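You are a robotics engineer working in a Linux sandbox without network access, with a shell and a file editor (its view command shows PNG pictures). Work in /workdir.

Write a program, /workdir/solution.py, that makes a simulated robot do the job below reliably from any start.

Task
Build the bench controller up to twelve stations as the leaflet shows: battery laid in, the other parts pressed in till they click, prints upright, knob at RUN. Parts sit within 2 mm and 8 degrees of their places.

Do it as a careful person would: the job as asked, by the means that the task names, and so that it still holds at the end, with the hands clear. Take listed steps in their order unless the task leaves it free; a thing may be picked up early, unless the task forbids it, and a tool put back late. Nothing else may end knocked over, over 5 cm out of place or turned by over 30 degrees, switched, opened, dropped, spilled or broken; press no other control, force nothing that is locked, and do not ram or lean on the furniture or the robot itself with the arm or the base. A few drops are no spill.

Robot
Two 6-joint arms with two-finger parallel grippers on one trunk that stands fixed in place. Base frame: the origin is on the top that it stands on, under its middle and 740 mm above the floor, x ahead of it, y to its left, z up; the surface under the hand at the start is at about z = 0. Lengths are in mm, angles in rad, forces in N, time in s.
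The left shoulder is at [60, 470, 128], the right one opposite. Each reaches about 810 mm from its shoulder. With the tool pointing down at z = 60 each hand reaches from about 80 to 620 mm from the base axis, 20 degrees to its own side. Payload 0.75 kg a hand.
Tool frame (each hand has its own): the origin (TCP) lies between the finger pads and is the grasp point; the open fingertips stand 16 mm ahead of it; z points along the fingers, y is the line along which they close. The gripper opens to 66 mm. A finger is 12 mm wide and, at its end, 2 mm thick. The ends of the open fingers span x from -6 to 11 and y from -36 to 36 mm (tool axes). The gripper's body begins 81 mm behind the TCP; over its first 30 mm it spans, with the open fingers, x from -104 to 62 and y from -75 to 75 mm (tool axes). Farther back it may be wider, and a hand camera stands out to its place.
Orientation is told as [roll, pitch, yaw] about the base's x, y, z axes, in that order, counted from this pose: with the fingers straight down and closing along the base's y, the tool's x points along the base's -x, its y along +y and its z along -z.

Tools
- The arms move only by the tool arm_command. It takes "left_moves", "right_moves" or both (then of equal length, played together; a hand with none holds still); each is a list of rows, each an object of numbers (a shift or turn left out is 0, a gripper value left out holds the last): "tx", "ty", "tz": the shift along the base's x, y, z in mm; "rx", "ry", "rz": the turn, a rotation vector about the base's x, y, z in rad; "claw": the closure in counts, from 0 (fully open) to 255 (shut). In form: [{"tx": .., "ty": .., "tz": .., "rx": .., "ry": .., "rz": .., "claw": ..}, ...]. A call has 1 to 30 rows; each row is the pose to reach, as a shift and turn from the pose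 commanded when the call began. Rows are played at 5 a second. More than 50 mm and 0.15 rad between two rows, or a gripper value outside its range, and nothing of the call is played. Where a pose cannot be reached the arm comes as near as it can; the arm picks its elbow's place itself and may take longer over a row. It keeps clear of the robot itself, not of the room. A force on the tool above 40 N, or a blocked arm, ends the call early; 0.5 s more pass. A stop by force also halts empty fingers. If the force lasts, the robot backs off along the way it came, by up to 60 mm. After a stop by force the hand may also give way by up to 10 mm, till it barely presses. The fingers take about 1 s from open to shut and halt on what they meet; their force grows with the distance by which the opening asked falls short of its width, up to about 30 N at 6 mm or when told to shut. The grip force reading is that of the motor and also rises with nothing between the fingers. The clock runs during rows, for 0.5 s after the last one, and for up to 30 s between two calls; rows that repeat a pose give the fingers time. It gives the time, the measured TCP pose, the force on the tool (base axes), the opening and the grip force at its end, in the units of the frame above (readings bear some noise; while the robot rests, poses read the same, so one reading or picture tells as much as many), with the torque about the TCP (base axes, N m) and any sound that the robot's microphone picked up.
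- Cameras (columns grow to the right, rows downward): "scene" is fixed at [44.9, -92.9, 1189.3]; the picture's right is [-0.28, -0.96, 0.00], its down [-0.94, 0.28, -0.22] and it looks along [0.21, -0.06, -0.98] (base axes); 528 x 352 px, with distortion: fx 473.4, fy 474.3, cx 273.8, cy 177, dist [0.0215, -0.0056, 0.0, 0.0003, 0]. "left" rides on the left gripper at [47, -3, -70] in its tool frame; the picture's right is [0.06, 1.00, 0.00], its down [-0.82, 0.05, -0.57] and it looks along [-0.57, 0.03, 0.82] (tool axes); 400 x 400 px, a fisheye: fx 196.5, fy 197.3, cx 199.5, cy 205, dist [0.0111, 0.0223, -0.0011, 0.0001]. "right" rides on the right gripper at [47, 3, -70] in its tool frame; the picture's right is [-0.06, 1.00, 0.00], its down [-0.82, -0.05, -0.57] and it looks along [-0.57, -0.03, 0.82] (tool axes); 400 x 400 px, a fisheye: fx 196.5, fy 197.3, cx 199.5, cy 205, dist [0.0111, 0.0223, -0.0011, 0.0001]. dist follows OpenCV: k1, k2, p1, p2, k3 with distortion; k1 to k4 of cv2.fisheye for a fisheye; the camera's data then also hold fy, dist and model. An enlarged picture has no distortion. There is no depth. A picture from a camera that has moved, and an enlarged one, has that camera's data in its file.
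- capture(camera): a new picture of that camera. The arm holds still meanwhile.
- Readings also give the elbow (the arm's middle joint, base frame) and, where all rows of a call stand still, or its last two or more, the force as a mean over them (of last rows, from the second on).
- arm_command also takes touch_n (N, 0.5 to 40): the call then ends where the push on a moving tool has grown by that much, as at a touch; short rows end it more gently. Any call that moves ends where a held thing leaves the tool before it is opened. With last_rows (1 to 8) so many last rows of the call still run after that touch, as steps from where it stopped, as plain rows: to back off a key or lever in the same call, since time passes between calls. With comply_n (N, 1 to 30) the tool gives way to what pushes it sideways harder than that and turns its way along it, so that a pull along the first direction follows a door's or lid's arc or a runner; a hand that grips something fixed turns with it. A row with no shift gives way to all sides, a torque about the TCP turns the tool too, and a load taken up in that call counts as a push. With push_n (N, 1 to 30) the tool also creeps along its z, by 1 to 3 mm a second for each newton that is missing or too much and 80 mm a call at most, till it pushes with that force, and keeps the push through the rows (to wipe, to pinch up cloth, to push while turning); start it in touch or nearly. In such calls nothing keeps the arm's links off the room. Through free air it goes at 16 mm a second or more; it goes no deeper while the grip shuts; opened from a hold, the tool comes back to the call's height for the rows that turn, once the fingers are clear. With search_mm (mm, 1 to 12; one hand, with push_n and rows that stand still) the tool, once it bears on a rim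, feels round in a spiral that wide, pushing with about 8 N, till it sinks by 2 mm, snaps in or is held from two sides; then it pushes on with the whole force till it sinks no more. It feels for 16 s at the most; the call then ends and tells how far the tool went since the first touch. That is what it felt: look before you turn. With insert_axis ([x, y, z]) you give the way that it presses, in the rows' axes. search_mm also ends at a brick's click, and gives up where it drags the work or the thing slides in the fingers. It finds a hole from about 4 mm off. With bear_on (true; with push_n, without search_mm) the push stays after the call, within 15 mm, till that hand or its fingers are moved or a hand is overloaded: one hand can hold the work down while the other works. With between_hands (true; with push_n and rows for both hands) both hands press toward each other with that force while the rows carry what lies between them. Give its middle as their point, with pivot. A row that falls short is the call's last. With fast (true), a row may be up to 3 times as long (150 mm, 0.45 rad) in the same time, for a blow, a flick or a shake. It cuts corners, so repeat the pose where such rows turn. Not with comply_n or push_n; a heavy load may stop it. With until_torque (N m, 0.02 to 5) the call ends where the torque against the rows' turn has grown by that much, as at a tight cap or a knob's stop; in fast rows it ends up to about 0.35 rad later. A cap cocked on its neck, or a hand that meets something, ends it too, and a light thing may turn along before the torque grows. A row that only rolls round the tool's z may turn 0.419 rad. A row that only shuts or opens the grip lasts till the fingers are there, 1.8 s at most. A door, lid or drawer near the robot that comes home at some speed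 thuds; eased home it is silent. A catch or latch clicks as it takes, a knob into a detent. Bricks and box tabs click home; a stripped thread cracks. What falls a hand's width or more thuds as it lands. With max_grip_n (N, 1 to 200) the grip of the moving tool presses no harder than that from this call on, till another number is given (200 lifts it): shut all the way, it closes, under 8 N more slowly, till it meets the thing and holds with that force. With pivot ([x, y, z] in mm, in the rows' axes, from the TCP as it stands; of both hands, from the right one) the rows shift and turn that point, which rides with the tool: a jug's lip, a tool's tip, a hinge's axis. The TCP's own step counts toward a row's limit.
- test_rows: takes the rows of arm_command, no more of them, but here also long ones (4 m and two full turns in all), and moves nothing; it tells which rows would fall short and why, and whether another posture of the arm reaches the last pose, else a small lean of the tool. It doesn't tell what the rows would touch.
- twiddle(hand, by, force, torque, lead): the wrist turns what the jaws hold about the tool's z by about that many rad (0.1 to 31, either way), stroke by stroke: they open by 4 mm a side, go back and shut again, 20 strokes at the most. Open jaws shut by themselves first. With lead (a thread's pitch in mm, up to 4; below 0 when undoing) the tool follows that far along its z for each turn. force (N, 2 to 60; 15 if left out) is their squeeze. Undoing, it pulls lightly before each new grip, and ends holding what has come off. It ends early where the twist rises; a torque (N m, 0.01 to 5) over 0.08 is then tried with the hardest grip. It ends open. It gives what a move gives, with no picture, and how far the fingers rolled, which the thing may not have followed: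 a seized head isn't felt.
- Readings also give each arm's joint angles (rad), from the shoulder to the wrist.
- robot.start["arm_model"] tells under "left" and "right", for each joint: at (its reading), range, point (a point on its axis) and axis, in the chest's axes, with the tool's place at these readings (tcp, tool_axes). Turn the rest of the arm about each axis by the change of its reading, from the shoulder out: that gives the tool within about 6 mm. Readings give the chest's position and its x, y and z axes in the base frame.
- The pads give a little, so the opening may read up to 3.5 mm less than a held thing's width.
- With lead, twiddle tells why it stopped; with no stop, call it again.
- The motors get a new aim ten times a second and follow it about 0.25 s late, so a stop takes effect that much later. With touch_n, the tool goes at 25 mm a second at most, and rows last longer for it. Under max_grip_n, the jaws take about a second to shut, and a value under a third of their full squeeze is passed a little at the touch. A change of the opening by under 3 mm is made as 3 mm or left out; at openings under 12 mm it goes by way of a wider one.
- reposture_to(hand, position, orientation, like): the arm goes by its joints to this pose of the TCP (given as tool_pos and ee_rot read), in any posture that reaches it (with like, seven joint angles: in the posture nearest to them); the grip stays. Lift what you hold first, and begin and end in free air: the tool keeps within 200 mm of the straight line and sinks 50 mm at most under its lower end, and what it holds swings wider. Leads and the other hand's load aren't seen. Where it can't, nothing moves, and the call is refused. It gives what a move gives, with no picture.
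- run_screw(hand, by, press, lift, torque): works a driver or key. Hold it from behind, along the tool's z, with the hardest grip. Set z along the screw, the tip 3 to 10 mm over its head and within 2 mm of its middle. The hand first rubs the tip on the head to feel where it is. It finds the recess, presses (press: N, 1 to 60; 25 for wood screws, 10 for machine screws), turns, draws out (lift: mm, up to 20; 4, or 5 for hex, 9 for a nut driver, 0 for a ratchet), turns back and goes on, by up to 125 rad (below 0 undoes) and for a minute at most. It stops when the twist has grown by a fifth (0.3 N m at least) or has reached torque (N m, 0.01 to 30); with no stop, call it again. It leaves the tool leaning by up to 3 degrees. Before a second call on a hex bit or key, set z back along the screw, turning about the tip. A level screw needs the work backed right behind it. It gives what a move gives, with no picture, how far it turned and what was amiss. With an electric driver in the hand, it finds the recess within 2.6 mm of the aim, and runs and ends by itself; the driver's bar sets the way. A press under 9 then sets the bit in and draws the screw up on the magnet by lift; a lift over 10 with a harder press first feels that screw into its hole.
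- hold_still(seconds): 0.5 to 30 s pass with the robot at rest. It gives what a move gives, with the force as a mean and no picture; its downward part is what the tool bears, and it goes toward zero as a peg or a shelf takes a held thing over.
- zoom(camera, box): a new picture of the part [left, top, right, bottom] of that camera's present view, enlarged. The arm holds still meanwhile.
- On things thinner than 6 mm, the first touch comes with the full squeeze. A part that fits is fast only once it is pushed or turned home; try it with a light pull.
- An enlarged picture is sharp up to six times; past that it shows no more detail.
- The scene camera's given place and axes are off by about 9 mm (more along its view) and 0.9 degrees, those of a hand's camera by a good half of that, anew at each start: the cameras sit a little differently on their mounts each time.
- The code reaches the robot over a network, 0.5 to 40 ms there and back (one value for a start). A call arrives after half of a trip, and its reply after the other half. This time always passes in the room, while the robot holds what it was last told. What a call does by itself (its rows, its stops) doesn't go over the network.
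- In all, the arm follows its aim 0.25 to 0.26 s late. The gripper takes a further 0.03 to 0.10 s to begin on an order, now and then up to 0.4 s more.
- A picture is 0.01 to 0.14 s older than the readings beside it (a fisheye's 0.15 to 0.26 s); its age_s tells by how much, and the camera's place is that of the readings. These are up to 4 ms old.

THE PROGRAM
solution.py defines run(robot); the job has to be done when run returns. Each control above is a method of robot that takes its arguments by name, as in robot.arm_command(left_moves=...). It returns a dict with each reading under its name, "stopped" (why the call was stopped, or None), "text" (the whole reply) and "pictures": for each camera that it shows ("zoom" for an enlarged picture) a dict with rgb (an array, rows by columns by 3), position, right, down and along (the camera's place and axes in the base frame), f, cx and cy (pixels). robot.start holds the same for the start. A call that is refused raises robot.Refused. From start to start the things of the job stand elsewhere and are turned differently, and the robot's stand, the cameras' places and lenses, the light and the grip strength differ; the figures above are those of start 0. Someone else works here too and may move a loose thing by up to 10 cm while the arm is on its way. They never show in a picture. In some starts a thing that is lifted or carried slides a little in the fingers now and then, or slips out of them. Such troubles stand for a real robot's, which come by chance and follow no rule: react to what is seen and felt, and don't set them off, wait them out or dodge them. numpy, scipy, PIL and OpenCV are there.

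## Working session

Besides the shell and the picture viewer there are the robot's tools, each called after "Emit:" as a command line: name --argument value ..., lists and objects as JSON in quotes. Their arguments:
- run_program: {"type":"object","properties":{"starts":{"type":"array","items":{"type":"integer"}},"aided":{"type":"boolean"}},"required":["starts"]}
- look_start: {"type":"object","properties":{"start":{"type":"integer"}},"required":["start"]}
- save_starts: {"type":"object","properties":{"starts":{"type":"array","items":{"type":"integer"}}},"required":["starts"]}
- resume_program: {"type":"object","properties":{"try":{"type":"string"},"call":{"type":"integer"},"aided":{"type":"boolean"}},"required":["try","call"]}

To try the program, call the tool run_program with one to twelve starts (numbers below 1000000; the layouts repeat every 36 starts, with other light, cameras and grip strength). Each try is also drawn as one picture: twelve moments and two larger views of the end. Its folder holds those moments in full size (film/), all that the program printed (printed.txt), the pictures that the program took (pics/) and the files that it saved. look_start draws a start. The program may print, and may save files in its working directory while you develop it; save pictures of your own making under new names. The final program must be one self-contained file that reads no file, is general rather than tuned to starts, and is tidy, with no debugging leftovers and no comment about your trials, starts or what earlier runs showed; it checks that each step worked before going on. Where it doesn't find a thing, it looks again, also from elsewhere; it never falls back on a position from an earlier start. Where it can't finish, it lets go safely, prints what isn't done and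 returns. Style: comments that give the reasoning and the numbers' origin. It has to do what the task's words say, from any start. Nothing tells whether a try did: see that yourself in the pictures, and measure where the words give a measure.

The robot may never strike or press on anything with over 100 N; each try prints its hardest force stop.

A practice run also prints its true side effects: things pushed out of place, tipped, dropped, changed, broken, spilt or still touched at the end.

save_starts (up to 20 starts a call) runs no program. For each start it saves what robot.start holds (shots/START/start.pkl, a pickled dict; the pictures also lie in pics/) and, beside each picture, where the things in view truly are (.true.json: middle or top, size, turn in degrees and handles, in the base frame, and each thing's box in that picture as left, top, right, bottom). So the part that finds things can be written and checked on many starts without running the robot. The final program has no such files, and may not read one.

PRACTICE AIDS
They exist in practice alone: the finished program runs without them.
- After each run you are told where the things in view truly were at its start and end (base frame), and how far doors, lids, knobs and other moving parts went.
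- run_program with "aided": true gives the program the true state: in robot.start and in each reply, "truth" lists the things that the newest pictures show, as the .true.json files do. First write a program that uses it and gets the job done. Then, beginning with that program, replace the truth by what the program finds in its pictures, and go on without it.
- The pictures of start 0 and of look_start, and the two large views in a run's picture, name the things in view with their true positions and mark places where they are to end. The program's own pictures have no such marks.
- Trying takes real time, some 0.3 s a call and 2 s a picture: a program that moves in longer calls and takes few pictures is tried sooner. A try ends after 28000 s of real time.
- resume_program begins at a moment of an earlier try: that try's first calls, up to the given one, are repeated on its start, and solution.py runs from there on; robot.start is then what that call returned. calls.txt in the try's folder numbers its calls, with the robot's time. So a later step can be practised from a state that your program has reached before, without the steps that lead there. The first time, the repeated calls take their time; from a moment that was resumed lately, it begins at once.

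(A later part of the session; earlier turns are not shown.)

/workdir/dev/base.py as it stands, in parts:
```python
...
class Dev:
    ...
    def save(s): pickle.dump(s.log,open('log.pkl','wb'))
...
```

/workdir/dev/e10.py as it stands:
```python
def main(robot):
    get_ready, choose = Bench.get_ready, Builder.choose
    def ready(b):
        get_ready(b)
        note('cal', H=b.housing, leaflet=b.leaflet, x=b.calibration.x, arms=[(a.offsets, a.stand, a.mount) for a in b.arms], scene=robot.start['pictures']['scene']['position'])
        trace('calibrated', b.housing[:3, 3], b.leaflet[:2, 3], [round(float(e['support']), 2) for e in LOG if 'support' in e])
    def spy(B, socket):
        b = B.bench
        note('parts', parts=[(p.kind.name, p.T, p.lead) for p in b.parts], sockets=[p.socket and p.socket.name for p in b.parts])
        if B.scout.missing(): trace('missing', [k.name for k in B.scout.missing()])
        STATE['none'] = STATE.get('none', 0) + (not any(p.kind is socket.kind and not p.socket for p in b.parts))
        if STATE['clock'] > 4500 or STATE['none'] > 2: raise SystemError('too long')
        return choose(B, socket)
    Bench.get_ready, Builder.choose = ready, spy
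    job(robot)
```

Emit:
run_program --starts '[18,19,20,21,22,23,24,25,26,27]'

```text
start 18: the program ran to its end; ended at 1415 s after 1162 calls; force stops 0; side effects: none; picture: runs/025_start18/film.png
truly, at the start (base frame, mm): backup battery middle [382.0, 131.0, 9.0], turned 14.0 degrees; two-station module middle [572.0, 106.0, 11.0], turned -145.0 degrees; two-station module middle [417.0, 393.0, 11.0], turned 165.0 degrees; two-station module middle [384.0, 302.0, 11.0], turned 166.0 degrees; two-station module middle [284.0, 365.0, 11.0], turned -126.0 degrees; two-station module middle [227.0, 275.0, 11.0], turned 79.0 degrees; two-station module middle [235.0, 102.0, 11.0], turned 10.0 degrees; green terminal block middle [115.0, -12.0, 10.0], turned -35.0 degrees; green terminal block middle [236.0, -332.0, 10.0], turned 41.0 degrees; green terminal block middle [436.0, -288.0, 10.0], turned 4.0 degrees; green terminal block middle [122.0, -78.0, 10.0], turned -178.0 degrees; green terminal block middle [268.0, -589.0, 10.0], turned 130.0 degrees; green terminal block middle [344.0, -310.0, 10.0], turned -105.0 degrees; white terminal block middle [295.0, -322.0, 10.0], turned -41.0 degrees; blue fuse carrier middle [139.0, 174.0, 8.0], turned -72.0 degrees; orange sensor link middle [494.0, -23.0, 9.0], turned -50.0 degrees
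truly, at the end (base frame, mm): backup battery middle [371.0, 11.0, 77.0], turned -90.0 degrees; two-station module middle [269.0, -194.0, 62.0], turned -90.0 degrees; two-station module middle [269.0, -224.0, 62.0], turned -90.0 degrees; two-station module middle [269.0, -164.0, 62.0], turned -90.0 degrees; two-station module middle [269.0, -134.0, 62.0], turned -90.0 degrees; two-station module middle [269.0, -104.0, 62.0], turned -90.0 degrees; two-station module middle [269.0, -74.0, 62.0], turned -90.0 degrees; green terminal block middle [222.0, -74.0, 68.0], turned -91.0 degrees; green terminal block middle [222.0, -134.0, 68.0], turned -91.0 degrees; green terminal block middle [222.0, -104.0, 68.0], turned -90.0 degrees; blue fuse carrier middle [269.0, -44.0, 57.0], turned -90.0 degrees; orange sensor link middle [308.0, 10.0, 77.0], turned -91.0 degrees; red blanking cap middle [219.0, 10.0, 77.0], turned 132.0 degrees; red blanking cap middle [261.0, 10.0, 77.0], turned -137.0 degrees; selector knob middle [363.0, -188.0, 88.0], turned -91.0 degrees; wiring cover middle [253.0, -134.0, 91.0], turned -90.0 degrees
At the bay 5: the module is not where it was.
All parts are fitted.

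start 19: the program ran to its end; ended at 1503 s after 1026 calls; force stops 0; side effects: none; picture: runs/025_start19/film.png
truly, at the start (base frame, mm): backup battery middle [389.0, 338.0, 9.0], turned 164.0 degrees; two-station module middle [20.0, 342.0, 11.0], turned 172.0 degrees; two-station module middle [80.0, 55.0, 11.0], turned 79.0 degrees; two-station module middle [299.0, 346.0, 11.0], turned -20.0 degrees; two-station module middle [268.0, 544.0, 11.0], turned -168.0 degrees; two-station module middle [162.0, 317.0, 11.0], turned -80.0 degrees; two-station module middle [487.0, 460.0, 11.0], turned -29.0 degrees; green terminal block middle [205.0, -258.0, 10.0], turned 2.0 degrees; green terminal block middle [148.0, -126.0, 10.0], turned 21.0 degrees; green terminal block middle [272.0, -396.0, 10.0], turned 180.0 degrees; green terminal block middle [285.0, -132.0, 10.0], turned 33.0 degrees; green terminal block middle [337.0, -273.0, 10.0], turned 61.0 degrees; green terminal block middle [89.0, -101.0, 10.0], turned 3.0 degrees; blue fuse carrier middle [204.0, 501.0, 8.0], turned -60.0 degrees; orange sensor link middle [269.0, 440.0, 9.0], turned -137.0 degrees; red blanking cap middle [472.0, 142.0, 9.0], turned -148.0 degrees
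truly, at the end (base frame, mm): backup battery middle [371.0, 210.0, 77.0], turned -90.0 degrees; two-station module middle [269.0, 66.0, 62.0], turned -90.0 degrees; two-station module middle [269.0, 36.0, 62.0], turned -90.0 degrees; two-station module middle [269.0, 96.0, 62.0], turned -90.0 degrees; two-station module middle [269.0, 6.0, 62.0], turned -90.0 degrees; blue fuse carrier middle [269.0, 156.0, 57.0], turned -90.0 degrees; orange sensor link middle [308.0, 210.0, 77.0], turned -90.0 degrees; red blanking cap middle [261.0, 210.0, 77.0], turned 2.0 degrees; red blanking cap middle [219.0, 210.0, 77.0], turned -75.0 degrees; selector knob middle [363.0, 12.0, 88.0], turned -91.0 degrees; wiring cover middle [253.0, 66.0, 91.0], turned -90.0 degrees
At the terminal 1: the green block sits askew in the fingers.
At the battery: the battery has slid in the fingers.
At the battery: the battery has slid in the fingers.
At the battery: the battery has slid in the fingers.
All parts are fitted.

start 20: the program ran to its end; ended at 1532 s after 1123 calls; force stops 0; side effects: none; picture: runs/025_start20/film.png
truly, at the start (base frame, mm): backup battery middle [434.0, 220.0, 9.0], turned 53.0 degrees; two-station module middle [214.0, 200.0, 11.0], turned -82.0 degrees; two-station module middle [336.0, 156.0, 11.0], turned 137.0 degrees; two-station module middle [257.0, 302.0, 11.0], turned 0.0 degrees; two-station module middle [573.0, 231.0, 11.0], turned 82.0 degrees; two-station module middle [72.0, 69.0, 11.0], turned -34.0 degrees; two-station module middle [460.0, 470.0, 11.0], turned -115.0 degrees; green terminal block middle [190.0, -488.0, 10.0], turned -82.0 degrees; green terminal block middle [226.0, -331.0, 10.0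], turned 48.0 degrees; green terminal block middle [187.0, -163.0, 10.0], turned 46.0 degrees; green terminal block middle [557.0, -295.0, 10.0], turned -141.0 degrees; green terminal block middle [164.0, -548.0, 10.0], turned -172.0 degrees; green terminal block middle [98.0, -186.0, 10.0], turned -131.0 degrees; white terminal block middle [401.0, -253.0, 10.0], turned 117.0 degrees; blue fuse carrier middle [127.0, 2.0, 8.0], turned 147.0 degrees; orange sensor link middle [381.0, 285.0, 9.0], turned -39.0 degrees
truly, at the end (base frame, mm): backup battery middle [421.0, 61.0, 77.0], turned -90.0 degrees; two-station module middle [319.0, -54.0, 62.0], turned -90.0 degrees; two-station module middle [319.0, -84.0, 62.0], turned -90.0 degrees; two-station module middle [319.0, -114.0, 62.0], turned -90.0 degrees; two-station module middle [319.0, -144.0, 62.0], turned -90.0 degrees; green terminal block middle [272.0, -54.0, 68.0], turned -90.0 degrees; blue fuse carrier middle [319.0, 6.0, 57.0], turned -90.0 degrees; orange sensor link middle [358.0, 60.0, 77.0], turned -91.0 degrees; red blanking cap middle [311.0, 60.0, 77.0], turned 142.0 degrees; red blanking cap middle [269.0, 60.0, 77.0], turned -161.0 degrees; selector knob middle [413.0, -138.0, 88.0], turned -91.0 degrees; wiring cover middle [303.0, -83.0, 91.0], turned -90.0 degrees
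At the bay 2: the module has moved.
At the bay 2: the module is not where it was.
At the terminal 4: the green block has slid in the fingers.
At the terminal 5: stopped in row 16 (right hand): the arm was blocked (arm near the robot's body).
At the terminal 5: the right arm fell short.
At the terminal 5: the right arm fell short.
At the terminal 5: the right arm fell short.
At the terminal 5: the right arm fell short.
At the terminal 5: the right arm fell short.
At the terminal 5: the right arm fell short.
All parts are fitted.

start 21: the program ran to its end; ended at 1531 s after 1056 calls; force stops 1, the hardest at 41 N; side effects: none; picture: runs/025_start21/film.png
truly, at the start (base frame, mm): backup battery middle [518.0, 163.0, 9.0], turned -133.0 degrees; two-station module middle [539.0, 35.0, 11.0], turned -97.0 degrees; two-station module middle [593.0, 259.0, 11.0], turned -140.0 degrees; two-station module middle [389.0, 287.0, 11.0], turned 31.0 degrees; two-station module middle [312.0, 158.0, 11.0], turned -15.0 degrees; two-station module middle [157.0, 83.0, 11.0], turned -18.0 degrees; two-station module middle [489.0, 233.0, 11.0], turned -57.0 degrees; green terminal block middle [536.0, -294.0, 10.0], turned -6.0 degrees; green terminal block middle [167.0, -216.0, 10.0], turned -130.0 degrees; green terminal block middle [559.0, -77.0, 10.0], turned 93.0 degrees; green terminal block middle [70.0, -255.0, 10.0], turned 148.0 degrees; white terminal block middle [204.0, -318.0, 10.0], turned 85.0 degrees; blue fuse carrier middle [87.0, 256.0, 8.0], turned 38.0 degrees; orange sensor link middle [261.0, 364.0, 9.0], turned -32.0 degrees; red blanking cap middle [430.0, 155.0, 9.0], turned -147.0 degrees; red blanking cap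 middle [152.0, 156.0, 9.0], turned -17.0 degrees
truly, at the end (base frame, mm): backup battery middle [421.0, 60.0, 77.0], turned -90.0 degrees; two-station module middle [319.0, -84.0, 62.0], turned -90.0 degrees; two-station module middle [319.0, -174.0, 62.0], turned -90.0 degrees; two-station module middle [319.0, -54.0, 62.0], turned -90.0 degrees; two-station module middle [319.0, -144.0, 62.0], turned -90.0 degrees; two-station module middle [319.0, -24.0, 62.0], turned -90.0 degrees; two-station module middle [319.0, -114.0, 62.0], turned -90.0 degrees; green terminal block middle [272.0, -144.0, 68.0], turned -89.0 degrees; green terminal block middle [272.0, -24.0, 68.0], turned -89.0 degrees; blue fuse carrier middle [319.0, 6.0, 57.0], turned -90.0 degrees; orange sensor link middle [358.0, 60.0, 77.0], turned -90.0 degrees; red blanking cap middle [269.0, 60.0, 77.0], turned 153.0 degrees; red blanking cap middle [311.0, 60.0, 77.0], turned -46.0 degrees; selector knob middle [413.0, -138.0, 88.0], turned -91.0 degrees; wiring cover middle [303.0, -83.0, 91.0], turned -90.0 degrees
At the terminal 4: the green block is not home.
All parts are fitted.

start 22: the program ran to its end; ended at 1570 s after 1174 calls; force stops 1, the hardest at 40 N; side effects: none; picture: runs/025_start22/film.png
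truly, at the start (base frame, mm): backup battery middle [538.0, 350.0, 9.0], turned 87.0 degrees; two-station module middle [298.0, 291.0, 11.0], turned 167.0 degrees; two-station module middle [394.0, 296.0, 11.0], turned -161.0 degrees; two-station module middle [356.0, 409.0, 11.0], turned -12.0 degrees; two-station module middle [145.0, 292.0, 11.0], turned 145.0 degrees; two-station module middle [453.0, 308.0, 11.0], turned -150.0 degrees; two-station module middle [340.0, 522.0, 11.0], turned -176.0 degrees; green terminal block middle [166.0, 83.0, 10.0], turned -27.0 degrees; green terminal block middle [149.0, -263.0, 10.0], turned -89.0 degrees; green terminal block middle [282.0, -158.0, 10.0], turned -124.0 degrees; green terminal block middle [190.0, -1.0, 10.0], turned 44.0 degrees; green terminal block middle [548.0, -27.0, 10.0], turned -33.0 degrees; green terminal block middle [537.0, 43.0, 10.0], turned 29.0 degrees; white terminal block middle [513.0, -333.0, 10.0], turned -154.0 degrees; blue fuse carrier middle [177.0, 421.0, 8.0], turned 173.0 degrees; orange sensor link middle [234.0, 351.0, 9.0], turned -14.0 degrees
truly, at the end (base frame, mm): backup battery middle [421.0, 161.0, 77.0], turned -90.0 degrees; two-station module middle [319.0, -74.0, 62.0], turned -90.0 degrees; two-station module middle [319.0, 46.0, 62.0], turned -90.0 degrees; two-station module middle [319.0, -14.0, 62.0], turned -90.0 degrees; two-station module middle [319.0, 76.0, 62.0], turned -90.0 degrees; two-station module middle [319.0, 16.0, 62.0], turned -90.0 degrees; two-station module middle [319.0, -44.0, 62.0], turned -90.0 degrees; green terminal block middle [272.0, 46.0, 68.0], turned -91.0 degrees; green terminal block middle [272.0, -14.0, 68.0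], turned -90.0 degrees; green terminal block middle [272.0, 76.0, 68.0], turned -91.0 degrees; green terminal block middle [272.0, -44.0, 68.0], turned -91.0 degrees; blue fuse carrier middle [319.0, 106.0, 57.0], turned -90.0 degrees; orange sensor link middle [358.0, 160.0, 77.0], turned -90.0 degrees; red blanking cap middle [311.0, 160.0, 77.0], turned 150.0 degrees; selector knob middle [413.0, -38.0, 88.0], turned -90.0 degrees; wiring cover middle [303.0, 17.0, 91.0], turned -90.0 degrees
At the bay 6: the module is not home.
At the fuse: the left arm fell short.
At the fuse: the left arm fell short.
At the fuse: the left arm fell short.
At the fuse: the left arm fell short.
At the fuse: the left arm fell short.
All parts are fitted.

start 23: the program ran to its end; ended at 1420 s after 958 calls; force stops 0; side effects: none; picture: runs/025_start23/film.png
truly, at the start (base frame, mm): backup battery middle [368.0, 530.0, 9.0], turned -123.0 degrees; two-station module middle [155.0, 152.0, 11.0], turned 140.0 degrees; two-station module middle [292.0, 501.0, 11.0], turned 153.0 degrees; two-station module middle [81.0, 604.0, 11.0], turned -62.0 degrees; two-station module middle [256.0, 400.0, 11.0], turned -26.0 degrees; two-station module middle [409.0, 400.0, 11.0], turned -125.0 degrees; two-station module middle [204.0, 554.0, 11.0], turned -90.0 degrees; green terminal block middle [223.0, 215.0, 10.0], turned 96.0 degrees; green terminal block middle [151.0, -99.0, 10.0], turned -95.0 degrees; green terminal block middle [162.0, 72.0, 10.0], turned -12.0 degrees; green terminal block middle [529.0, 117.0, 10.0], turned -21.0 degrees; green terminal block middle [270.0, -72.0, 10.0], turned 53.0 degrees; green terminal block middle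 [397.0, -247.0, 10.0], turned -102.0 degrees; white terminal block middle [399.0, -83.0, 10.0], turned -143.0 degrees; blue fuse carrier middle [100.0, 226.0, 8.0], turned 148.0 degrees; orange sensor link middle [324.0, 430.0, 9.0], turned 126.0 degrees
truly, at the end (base frame, mm): backup battery middle [421.0, 260.0, 77.0], turned -90.0 degrees; two-station module middle [319.0, 176.0, 62.0], turned -90.0 degrees; two-station module middle [319.0, 26.0, 62.0], turned -90.0 degrees; two-station module middle [319.0, 56.0, 62.0], turned -90.0 degrees; two-station module middle [319.0, 146.0, 62.0], turned -90.0 degrees; two-station module middle [319.0, 116.0, 62.0], turned -90.0 degrees; two-station module middle [319.0, 86.0, 62.0], turned -90.0 degrees; green terminal block middle [272.0, 86.0, 68.0], turned -90.0 degrees; green terminal block middle [272.0, 146.0, 68.0], turned -90.0 degrees; green terminal block middle [272.0, 176.0, 68.0], turned -91.0 degrees; green terminal block middle [272.0, 56.0, 68.0], turned -90.0 degrees; white terminal block middle [272.0, 206.0, 68.0], turned -90.0 degrees; blue fuse carrier middle [319.0, 206.0, 57.0], turned -90.0 degrees; orange sensor link middle [358.0, 260.0, 77.0], turned -90.0 degrees; red blanking cap middle [311.0, 260.0, 77.0], turned 7.0 degrees; red blanking cap middle [269.0, 260.0, 77.0], turned 82.0 degrees
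At the terminal 2: the fingers did not get round the green block.
All parts are fitted.

start 24: the program ran to its end; ended at 1451 s after 1000 calls; force stops 0; side effects: none; picture: runs/025_start24/film.png
truly, at the start (base frame, mm): backup battery middle [612.0, 341.0, 9.0], turned 39.0 degrees; two-station module middle [358.0, 237.0, 11.0], turned 2.0 degrees; two-station module middle [277.0, 382.0, 11.0], turned -102.0 degrees; two-station module middle [420.0, 241.0, 11.0], turned -2.0 degrees; two-station module middle [260.0, 236.0, 11.0], turned 86.0 degrees; two-station module middle [516.0, 74.0, 11.0], turned -89.0 degrees; two-station module middle [524.0, 284.0, 11.0], turned 27.0 degrees; green terminal block middle [181.0, 2.0, 10.0], turned -135.0 degrees; green terminal block middle [264.0, -267.0, 10.0], turned 54.0 degrees; green terminal block middle [310.0, -384.0, 10.0], turned 64.0 degrees; green terminal block middle [527.0, -70.0, 10.0], turned 91.0 degrees; green terminal block middle [130.0, -21.0, 10.0], turned 92.0 degrees; green terminal block middle [227.0, -389.0, 10.0], turned -122.0 degrees; white terminal block middle [182.0, -323.0, 10.0], turned 177.0 degrees; blue fuse carrier middle [348.0, 389.0, 8.0], turned -63.0 degrees; orange sensor link middle [278.0, 302.0, 9.0], turned 145.0 degrees
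truly, at the end (base frame, mm): backup battery middle [421.0, 110.0, 77.0], turned -90.0 degrees; two-station module middle [319.0, -4.0, 62.0], turned -90.0 degrees; two-station module middle [319.0, -64.0, 62.0], turned -90.0 degrees; two-station module middle [319.0, -34.0, 62.0], turned -90.0 degrees; two-station module middle [319.0, 26.0, 62.0], turned -90.0 degrees; two-station module middle [319.0, -124.0, 62.0], turned -91.0 degrees; green terminal block middle [272.0, -4.0, 68.0], turned -90.0 degrees; green terminal block middle [272.0, -34.0, 68.0], turned -90.0 degrees; green terminal block middle [272.0, 26.0, 68.0], turned -90.0 degrees; blue fuse carrier middle [319.0, 56.0, 57.0], turned -90.0 degrees; orange sensor link middle [358.0, 110.0, 77.0], turned -90.0 degrees; red blanking cap middle [311.0, 110.0, 77.0], turned 79.0 degrees; red blanking cap middle [269.0, 110.0, 77.0], turned 103.0 degrees; selector knob middle [413.0, -88.0, 88.0], turned -90.0 degrees; wiring cover middle [303.0, -33.0, 91.0], turned -90.0 degrees
At the bay 5: stopped in row 6 (left hand): the held thing left the tool.
At the bay 5: the module has slipped from the fingers.
At the common terminal: the white block has slid in the fingers.
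All parts are fitted.

start 25: the program ran to its end; ended at 1259 s after 1002 calls; force stops 0; side effects: none; picture: runs/025_start25/film.png
truly, at the start (base frame, mm): backup battery middle [425.0, 444.0, 9.0], turned 42.0 degrees; two-station module middle [94.0, 252.0, 11.0], turned -10.0 degrees; two-station module middle [233.0, 345.0, 11.0], turned -23.0 degrees; two-station module middle [312.0, 357.0, 11.0], turned -112.0 degrees; two-station module middle [454.0, 259.0, 11.0], turned -83.0 degrees; two-station module middle [473.0, 345.0, 11.0], turned -160.0 degrees; two-station module middle [167.0, 299.0, 11.0], turned 20.0 degrees; green terminal block middle [182.0, -280.0, 10.0], turned -122.0 degrees; green terminal block middle [100.0, 40.0, 10.0], turned 40.0 degrees; green terminal block middle [251.0, -352.0, 10.0], turned 58.0 degrees; green terminal block middle [469.0, -247.0, 10.0], turned 92.0 degrees; green terminal block middle [130.0, -361.0, 10.0], turned -8.0 degrees; green terminal block middle [132.0, -50.0, 10.0], turned -162.0 degrees; white terminal block middle [50.0, -58.0, 10.0], turned 168.0 degrees; blue fuse carrier middle [358.0, 452.0, 8.0], turned -126.0 degrees; orange sensor link middle [292.0, 269.0, 9.0], turned -25.0 degrees
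truly, at the end (base frame, mm): backup battery middle [371.0, 160.0, 77.0], turned -90.0 degrees; two-station module middle [269.0, 76.0, 62.0], turned -89.0 degrees; two-station module middle [269.0, 16.0, 62.0], turned -90.0 degrees; two-station module middle [269.0, -74.0, 62.0], turned -90.0 degrees; two-station module middle [269.0, -14.0, 62.0], turned -90.0 degrees; two-station module middle [269.0, -44.0, 62.0], turned -90.0 degrees; two-station module middle [269.0, 46.0, 62.0], turned -90.0 degrees; green terminal block middle [222.0, 76.0, 68.0], turned -91.0 degrees; green terminal block middle [222.0, -44.0, 68.0], turned -91.0 degrees; green terminal block middle [222.0, 46.0, 68.0], turned -90.0 degrees; white terminal block middle [222.0, 106.0, 68.0], turned -91.0 degrees; blue fuse carrier middle [269.0, 106.0, 57.0], turned -90.0 degrees; orange sensor link middle [308.0, 160.0, 77.0], turned -91.0 degrees; red blanking cap middle [219.0, 160.0, 77.0], turned -134.0 degrees; red blanking cap middle [261.0, 160.0, 77.0], turned -172.0 degrees; selector knob middle [363.0, -38.0, 88.0], turned -90.0 degrees
All parts are fitted.

start 26: the program ran to its end; ended at 1403 s after 1096 calls; force stops 0; side effects: none; picture: runs/025_start26/film.png
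truly, at the start (base frame, mm): backup battery middle [508.0, 282.0, 9.0], turned 148.0 degrees; two-station module middle [379.0, 537.0, 11.0], turned 95.0 degrees; two-station module middle [311.0, 296.0, 11.0], turned 59.0 degrees; two-station module middle [370.0, 388.0, 11.0], turned 39.0 degrees; two-station module middle [450.0, 456.0, 11.0], turned 117.0 degrees; two-station module middle [616.0, 383.0, 11.0], turned -20.0 degrees; two-station module middle [236.0, 422.0, 11.0], turned -127.0 degrees; green terminal block middle [271.0, -480.0, 10.0], turned -114.0 degrees; green terminal block middle [85.0, -49.0, 10.0], turned 8.0 degrees; green terminal block middle [183.0, -49.0, 10.0], turned 60.0 degrees; green terminal block middle [76.0, -200.0, 10.0], turned 62.0 degrees; green terminal block middle [188.0, -140.0, 10.0], turned 28.0 degrees; green terminal block middle [361.0, -426.0, 10.0], turned -84.0 degrees; white terminal block middle [144.0, -374.0, 10.0], turned 144.0 degrees; blue fuse carrier middle [449.0, 262.0, 8.0], turned -161.0 degrees; orange sensor link middle [169.0, 347.0, 9.0], turned -12.0 degrees
truly, at the end (base frame, mm): backup battery middle [422.0, 160.0, 77.0], turned -89.0 degrees; two-station module middle [319.0, -44.0, 62.0], turned -90.0 degrees; two-station module middle [319.0, 76.0, 62.0], turned -90.0 degrees; two-station module middle [319.0, 16.0, 62.0], turned -90.0 degrees; two-station module middle [319.0, -74.0, 62.0], turned -90.0 degrees; two-station module middle [319.0, 46.0, 62.0], turned -90.0 degrees; green terminal block middle [272.0, 76.0, 68.0], turned -90.0 degrees; green terminal block middle [272.0, 46.0, 68.0], turned -90.0 degrees; green terminal block middle [272.0, 16.0, 68.0],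 turned -92.0 degrees; green terminal block middle [272.0, -44.0, 68.0], turned -90.0 degrees; blue fuse carrier middle [319.0, 106.0, 57.0], turned -90.0 degrees; orange sensor link middle [358.0, 160.0, 77.0], turned -91.0 degrees; red blanking cap middle [269.0, 160.0, 77.0], turned -167.0 degrees; red blanking cap middle [311.0, 160.0, 77.0], turned 112.0 degrees; selector knob middle [413.0, -38.0, 88.0], turned -91.0 degrees; wiring cover middle [303.0, 16.0, 91.0], turned -90.0 degrees
At the bay 3: the module has slid in the fingers.
At the bay 6: stopped in row 4 (right hand): the held thing left the tool.
At the bay 6: the module has slipped from the fingers.
At the bay 6: the module has slid in the fingers.
All parts are fitted.

start 27: the program ran to its end; ended at 1432 s after 977 calls; force stops 1, the hardest at 40 N; side effects: none; picture: runs/025_start27/film.png
truly, at the start (base frame, mm): backup battery middle [515.0, 223.0, 9.0], turned 2.0 degrees; two-station module middle [469.0, -31.0, 11.0], turned -123.0 degrees; two-station module middle [391.0, 355.0, 11.0], turned 70.0 degrees; two-station module middle [358.0, 455.0, 11.0], turned -98.0 degrees; two-station module middle [472.0, 348.0, 11.0], turned -62.0 degrees; two-station module middle [252.0, 404.0, 11.0], turned 126.0 degrees; two-station module middle [484.0, 35.0, 11.0], turned -49.0 degrees; green terminal block middle [232.0, -427.0, 10.0], turned -37.0 degrees; green terminal block middle [83.0, -190.0, 10.0], turned -27.0 degrees; green terminal block middle [491.0, -88.0, 10.0], turned 58.0 degrees; green terminal block middle [122.0, -357.0, 10.0], turned -84.0 degrees; green terminal block middle [87.0, -318.0, 10.0], turned 145.0 degrees; green terminal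 block middle [249.0, -509.0, 10.0], turned 75.0 degrees; white terminal block middle [181.0, -418.0, 10.0], turned 8.0 degrees; blue fuse carrier middle [341.0, 277.0, 8.0], turned 146.0 degrees; orange sensor link middle [191.0, 418.0, 9.0], turned -50.0 degrees
truly, at the end (base frame, mm): backup battery middle [372.0, 110.0, 77.0], turned -90.0 degrees; two-station module middle [269.0, -4.0, 62.0], turned -90.0 degrees; two-station module middle [269.0, -64.0, 62.0], turned -90.0 degrees; two-station module middle [269.0, -34.0, 62.0], turned -90.0 degrees; two-station module middle [269.0, 26.0, 62.0], turned -90.0 degrees; two-station module middle [269.0, -124.0, 62.0], turned -90.0 degrees; blue fuse carrier middle [269.0, 56.0, 57.0], turned -90.0 degrees; orange sensor link middle [308.0, 110.0, 77.0], turned -90.0 degrees; red blanking cap middle [261.0, 110.0, 77.0], turned 109.0 degrees; red blanking cap middle [219.0, 110.0, 77.0], turned 35.0 degrees; selector knob middle [363.0, -88.0, 88.0], turned -90.0 degrees; wiring cover middle [253.0, -33.0, 91.0], turned -90.0 degrees
At the bay 1: the fingers did not get round the module.
At the bay 1: the fingers did not get round the module.
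At the bay 1: stopped in row 1 (left hand): the force on the tool passed its limit at 40 N (the readings are from after the stop).
At the bay 6: the fingers did not get round the module.
At the bay 6: the fingers did not get round the module.
All parts are fitted.
```

```bash
cd /workdir && ls runs/025_start20 runs/025_start20/film; ls runs/025_start20/pics | wc -l; ls runs/025_start20/pics | tail -8; tail -n 30 runs/025_start20/calls.txt | cut -c1-200; grep -n -i "blocked" runs/025_start20/calls.txt | cut -c1-400; cat dev/w.py
```

```text
runs/025_start20:
calls.txt
film
film.png
pics
printed.txt
solution.py

runs/025_start20/film:
00_0s.png
01_40s.png
02_88s.png
03_144s.png
04_225s.png
05_350s.png
06_557s.png
07_728s.png
08_899s.png
09_1109s.png
10_1297s.png
11_1532s.png
620
974_zoom.json
974_zoom.png
988_zoom.json
988_zoom.png
991_zoom.json
991_zoom.png
996_zoom.json
996_zoom.png
1094 1496.7 s arm_command
1095 1498.4 s arm_command
1096 1501.2 s arm_command
1097 1502.2 s hold_still
1098 1502.2 s zoom
1099 1503.9 s arm_command
1100 1505.0 s hold_still
1101 1505.0 s zoom
1102 1506.6 s arm_command
1103 1507.3 s arm_command
1104 1508.5 s arm_command
1105 1509.5 s hold_still
1106 1509.5 s zoom
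1107 1511.2 s arm_command
1108 1515.8 s arm_command
1109 1516.5 s arm_command
1110 1517.8 s arm_command
1111 1518.9 s hold_still
1112 1518.9 s zoom
1113 1518.9 s zoom
1114 1520.3 s arm_command
1115 1521.8 s arm_command
1116 1522.7 s arm_command
1117 1523.4 s arm_command
1118 1524.2 s arm_command
1119 1524.9 s arm_command
1120 1525.8 s arm_command
1121 1527.5 s arm_command
1122 1528.3 s arm_command
1123 1531.6 s arm_command
exec(open('/workdir/dev/lib.py').read())
# usage: w.py cols px run:n,n,n run:n ...
a=sys.argv;ims=[]
for s in a[3:]:
    r,ns=s.split(':');L=load(r)
    for n in ns.split(','):
        for e in L:
            if 'jpg' in e and e['n']==abs(int(n)): ims.append(show(e,int(a[2])/max(pic_of(e).size),edges=int(n)>0));break
cv2.imwrite('/workdir/tmp/m.png',mont(ims,int(a[1])))
```

```bash
cd /workdir && python - <<'E'
from PIL import Image, ImageDraw
W=Image.new('RGB',(1800,1600))
for i,s in enumerate(range(18,28)):
    im=Image.open(f'runs/025_start{s}/film.png').crop((20,600,620,1000)); ImageDraw.Draw(im).text((5,5),str(s),fill=(255,0,0))
    W.paste(im,(600*(i%3),400*(i//3)))
W.save('tmp/ends.png')
E
```

```text
(no output)
```

View /workdir/tmp/ends.png

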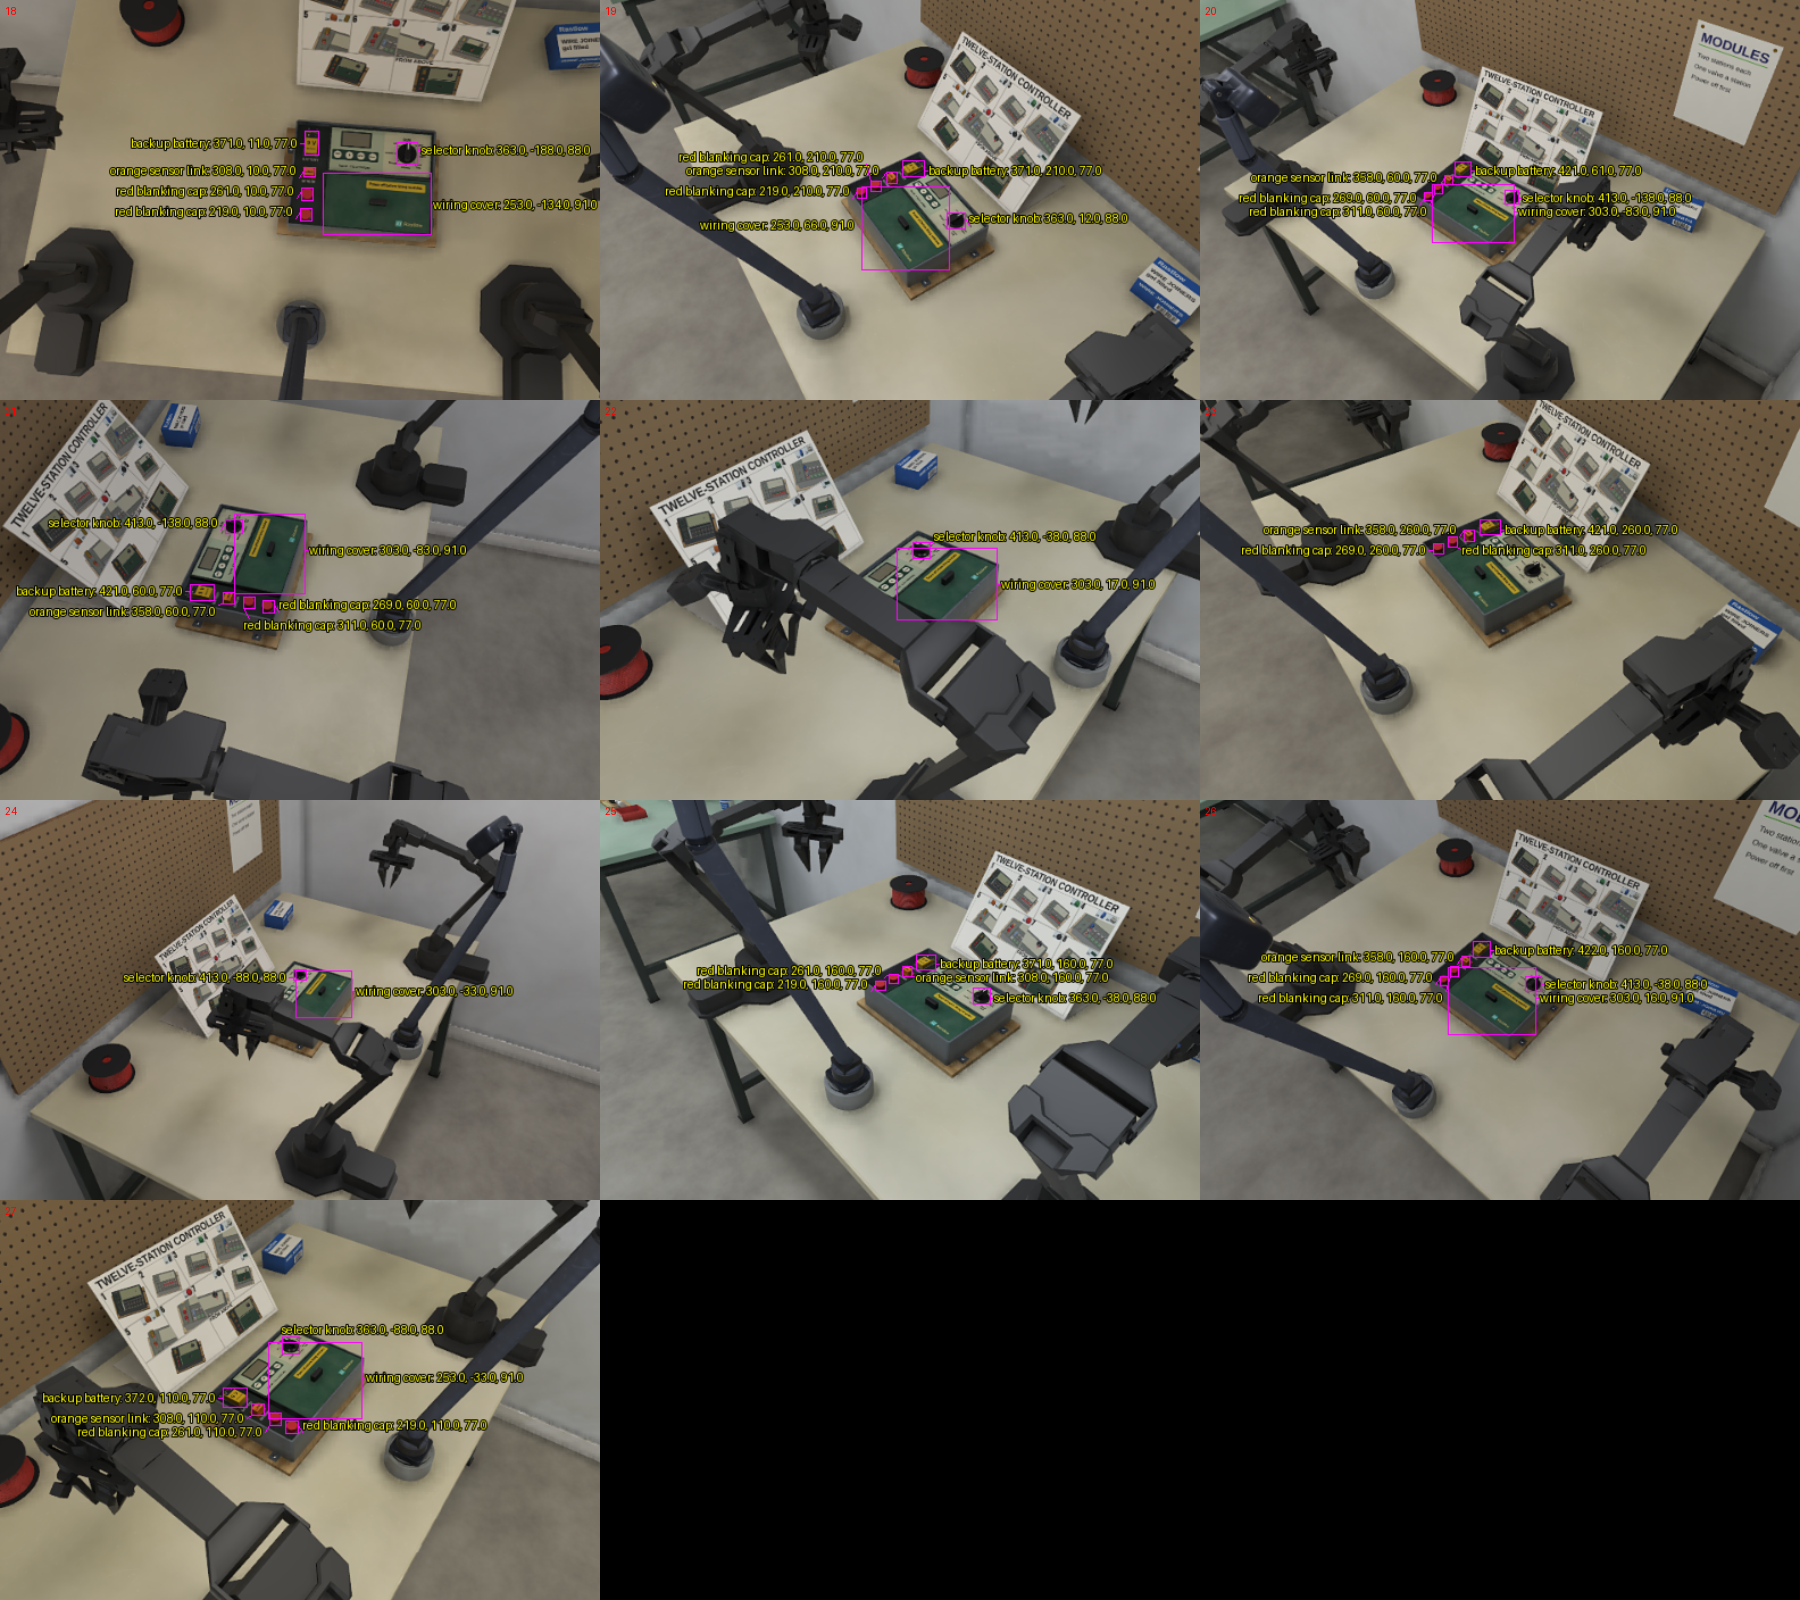

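```bash
cd /workdir && cat src/*.py dev/harness.py dev/e10.py > solution.py
```

```text
(no output)
```

Emit:
run_program --starts '[20,27]' --aided true

```text
start 20: the program ran to its end; ended at 1600 s after 1207 calls; force stops 0; side effects: none; picture: runs/026_start20/film.png
truly, at the start (base frame, mm): backup battery middle [434.0, 220.0, 9.0], turned 53.0 degrees; two-station module middle [214.0, 200.0, 11.0], turned -82.0 degrees; two-station module middle [336.0, 156.0, 11.0], turned 137.0 degrees; two-station module middle [257.0, 302.0, 11.0], turned 0.0 degrees; two-station module middle [573.0, 231.0, 11.0], turned 82.0 degrees; two-station module middle [72.0, 69.0, 11.0], turned -34.0 degrees; two-station module middle [460.0, 470.0, 11.0], turned -115.0 degrees; green terminal block middle [190.0, -488.0, 10.0], turned -82.0 degrees; green terminal block middle [226.0, -331.0, 10.0], turned 48.0 degrees; green terminal block middle [187.0, -163.0, 10.0], turned 46.0 degrees; green terminal block middle [557.0, -295.0, 10.0], turned -141.0 degrees; green terminal block middle [164.0, -548.0, 10.0], turned -172.0 degrees; green terminal block middle [98.0, -186.0, 10.0], turned -131.0 degrees; white terminal block middle [401.0, -253.0, 10.0], turned 117.0 degrees; blue fuse carrier middle [127.0, 2.0, 8.0], turned 147.0 degrees; orange sensor link middle [381.0, 285.0, 9.0], turned -39.0 degrees
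truly, at the end (base frame, mm): backup battery middle [421.0, 61.0, 77.0], turned -90.0 degrees; two-station module middle [319.0, -54.0, 62.0], turned -90.0 degrees; two-station module middle [319.0, -84.0, 62.0], turned -90.0 degrees; two-station module middle [319.0, -114.0, 62.0], turned -91.0 degrees; two-station module middle [319.0, -144.0, 62.0], turned -91.0 degrees; green terminal block middle [272.0, -54.0, 68.0], turned -90.0 degrees; blue fuse carrier middle [319.0, 6.0, 57.0], turned -90.0 degrees; orange sensor link middle [358.0, 60.0, 77.0], turned -90.0 degrees; red blanking cap middle [311.0, 60.0, 77.0], turned 143.0 degrees; red blanking cap middle [269.0, 60.0, 77.0], turned -161.0 degrees; selector knob middle [413.0, -138.0, 88.0], turned -90.0 degrees; wiring cover middle [303.0, -83.0, 91.0], turned -90.0 degrees
At the bay 3: the module has slid in the fingers.
At the terminal 1: the green block has slid in the fingers.
At the terminal 2: the green block has slid in the fingers.
At the terminal 4: stopped in row 15 (right hand): the held thing left the tool.
At the terminal 4: the green block has slipped from the fingers.
At the terminal 5: the right arm fell short.
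At the terminal 5: the right arm fell short.
At the terminal 5: the green block has slid in the fingers.
All parts are fitted.

start 27: the program ran to its end; ended at 1286 s after 928 calls; force stops 2, the hardest at 42 N; side effects: none; picture: runs/026_start27/film.png
truly, at the start (base frame, mm): backup battery middle [515.0, 223.0, 9.0], turned 2.0 degrees; two-station module middle [469.0, -31.0, 11.0], turned -123.0 degrees; two-station module middle [391.0, 355.0, 11.0], turned 70.0 degrees; two-station module middle [358.0, 455.0, 11.0], turned -98.0 degrees; two-station module middle [472.0, 348.0, 11.0], turned -62.0 degrees; two-station module middle [252.0, 404.0, 11.0], turned 126.0 degrees; two-station module middle [484.0, 35.0, 11.0], turned -49.0 degrees; green terminal block middle [232.0, -427.0, 10.0], turned -37.0 degrees; green terminal block middle [83.0, -190.0, 10.0], turned -27.0 degrees; green terminal block middle [491.0, -88.0, 10.0], turned 58.0 degrees; green terminal block middle [122.0, -357.0, 10.0], turned -84.0 degrees; green terminal block middle [87.0, -318.0, 10.0], turned 145.0 degrees; green terminal block middle [249.0, -509.0, 10.0], turned 75.0 degrees; white terminal block middle [181.0, -418.0, 10.0], turned 8.0 degrees; blue fuse carrier middle [341.0, 277.0, 8.0], turned 146.0 degrees; orange sensor link middle [191.0, 418.0, 9.0], turned -50.0 degrees
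truly, at the end (base frame, mm): backup battery middle [372.0, 110.0, 77.0], turned -90.0 degrees; two-station module middle [269.0, -4.0, 62.0], turned -90.0 degrees; two-station module middle [269.0, -64.0, 62.0], turned -90.0 degrees; two-station module middle [269.0, -34.0, 62.0], turned -90.0 degrees; two-station module middle [269.0, 26.0, 62.0], turned -90.0 degrees; two-station module middle [269.0, -124.0, 62.0], turned -90.0 degrees; blue fuse carrier middle [269.0, 56.0, 57.0], turned -90.0 degrees; orange sensor link middle [308.0, 110.0, 77.0], turned -90.0 degrees; red blanking cap middle [261.0, 110.0, 77.0], turned 109.0 degrees; red blanking cap middle [219.0, 110.0, 77.0], turned 35.0 degrees; selector knob middle [363.0, -88.0, 88.0], turned -90.0 degrees; wiring cover middle [253.0, -33.0, 91.0], turned -90.0 degrees
At the bay 1: the fingers did not get round the module.
At the bay 1: stopped in row 6 (left hand): the force on the tool passed its limit at 40 N (the readings are from after the stop).
At the bay 2: the module is not where it was.
All parts are fitted.
```

```bash
cd /workdir && export OMP_NUM_THREADS=1; head -40 runs/026_start27/trace.txt | cut -c1-240; grep -n -B3 "force on the tool" runs/026_start27/trace.txt | tail -5 | cut -c1-240; echo; grep -n -B3 "SETBACK terminal 5 the right" runs/026_start20/trace.txt | cut -c1-300
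```

```text
  72  110.5 calibrated [304.6   3.6   0.1] [ 44. 247.] [0.89, 0.94, 0.85, 0.79, 0.87, 0.89, 0.84, 0.78, 0.9, 0.85, 0.83, 0.93, 0.74, 0.84, 0.81, 0.8, 0.8, 0.81, 0.89, 0.75]
 139  155.6 plan cost 23.3
 139  155.6 CARRY bay 1 left w 22 [483.1  40.   11.3] -> [ 83.9 172.   11. ] tilts [13, 13] lead 61
 146  185.0 pre 0.80 [ 0.1 -0.1  0.1 -0.   0.  -0. ] miss [ 0.3  1.1 23.6] 25.5
 153  191.0 SETBACK bay 1 the fingers did not get round the module
 154  192.6    > stopped in row 6 (left hand): the force on the tool passed its limit at 40 N (the readings are from after the stop); the commanded pose is now the measured one
 154  192.6 SETBACK bay 1 stopped in row 6 (left hand): the force on the tool passed its limit at 40 N (the readings are from after the stop)
 155  194.4 plan cost 40.4
 155  194.4 CARRY bay 1 left w 22 [482.8  39.4  11.1] -> [ 83.9 172.   11. ] tilts [13, 13] lead 0
 158  213.8 lies otherwise
 159  216.1 plan cost 9.3
 159  216.1 CARRY bay 1 left w 44 [249.2 407.9  11.3] -> [ 98.9 112.   11. ] tilts [0, 0] lead 61
 165  240.9 pre 0.75 [ 0.  -0.3 -0.2  0.  -0.   0. ] miss [-1.6 -0.  21.9] 62.5
 168  244.8 shut 42.8 33.1 [ 0.4 -0.  -0.3]
 171  252.1 put [-0.2 -0.3 -0.   0.2  0.3 -0.1] 3.0
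 175  255.9 plan cost 5.8
 175  255.9 CARRY bay 1 left w 6 [ 85.5 119.4  11.7] -> [ 85. 120.   0.] tilts [39, 51] lead 96
 182  270.7 pre 0.77 [ 0.2 -0.  -0.1 -0.   0.1  0.1] miss [-3.9  3.1 19.6] 23.8
 184  273.4 shut 5.9 32.8 [ 0.2 -0.   0.5]
 188  282.6 put [ 0.1 -0.9  1.1 -0.2 -0.1  0.2] 9.4
 192  286.3 plan cost 1.1
 192  286.3 CARRY bay 1 left w 6 [ 84.6 119.2  16.5] -> [268.4  29.4  46.1] tilts [0, 0] lead 109
 199  297.6 pre 0.82 [-0.1 -0.  -0.  -0.  -0.1 -0. ] miss [ 0.8 -1.  19.6] 23.8
 201  300.1 shut 5.9 33.3 [0.8 0.  0. ]
 203  301.1 learn 0.82 [-0.8  0.6 -0.1  0.  -0.  -0.1]
 209  311.0 held 0.49 shift 0.00
 210  311.0 socket 0.87 134 [ 0.  -0.3  0.4  0.  -0.1 -0. ]
 211  312.3 near [-0.3  0.5 13.1  0.1 -0.1 -0. ]
 213  314.8 down [-0.3 -1.1  4.  -0.5 -0.4 -0.2] [-3.1, 9.5, 7.7]
 213  314.8 press 0 [-0.3 -1.1  4.  -0.5 -0.4 -0.2] [-3.1, 9.5, 7.7]
 214  315.5    > heard: snap
 214  315.5 press 6 [ 0.3 -0.2 -0.3 -0.  -0.2 -0.1] [-1.2, 4.0, 9.7]
 217  318.9 DONE bay 1 snap False
 217  318.9 plan cost 5.8
 217  318.9 CARRY bay 2 left w 6 [388.6 359.6  11.2] -> [ 85. 120.   0.] tilts [39, 51] lead 65
 221  328.4 second look False 65.31077943708318
 227  335.7 SETBACK bay 2 the module is not where it was
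 232  338.9 plan cost 5.7
 232  338.9 CARRY bay 2 left w 6 [423.9 271.   11.1] -> [ 85. 120.   0.] tilts [38, 51] lead 67
 238  348.9 pre 0.79 [ 0.   0.2  0.1 -0.1  0.   0. ] miss [ 3.7  5.8 19.5] 24.4
--
203- 627  911.1 press 12 [ 0.6 -1.7  0.2  0.3  0.1 -0. ] [-1.2, -1.9, 15.3]
204- 628  911.8 press 18 [ 0.5 -1.7  0.1  0.2  0.1 -0. ] [-0.3, 1.7, 21.0]
205- 629  912.5 press 24 [ 0.5 -1.7  0.1  0.2  0.2 -0. ] [0.5, 0.5, 30.1]
206: 630  913.5    > stopped in row 1 (right hand): the force on the tool passed its limit at 42 N (the readings are from after the stop); the commanded pose is now the measured one

225- 823 1089.1 plan cost 4.9
226- 823 1089.1 CARRY terminal 5 right w 16 [ 163.7 -549.     9.1] -> [ 271.6 -144.2   57.9] tilts [26, 26] lead 57
227- 824 1093.1    > right hand out of reach, approached as far as the arm can: row 17 (row 17: the arm would meet the robot's body; short by 15.0 mm and 0.017 rad)
228: 824 1093.1 SETBACK terminal 5 the right arm fell short
229- 825 1094.8 plan cost 5.4
230- 825 1094.8 CARRY terminal 5 right w 16 [ 163.7 -549.     9.1] -> [ 370. -345.    0.] tilts [39, 39] lead 57
231- 826 1098.4    > right hand out of reach, approached as far as the arm can: row 2 (row 2: the arm would meet the robot's body; short by 24.0 mm and 0.07 rad)
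232: 826 1098.4 SETBACK terminal 5 the right arm fell short
```

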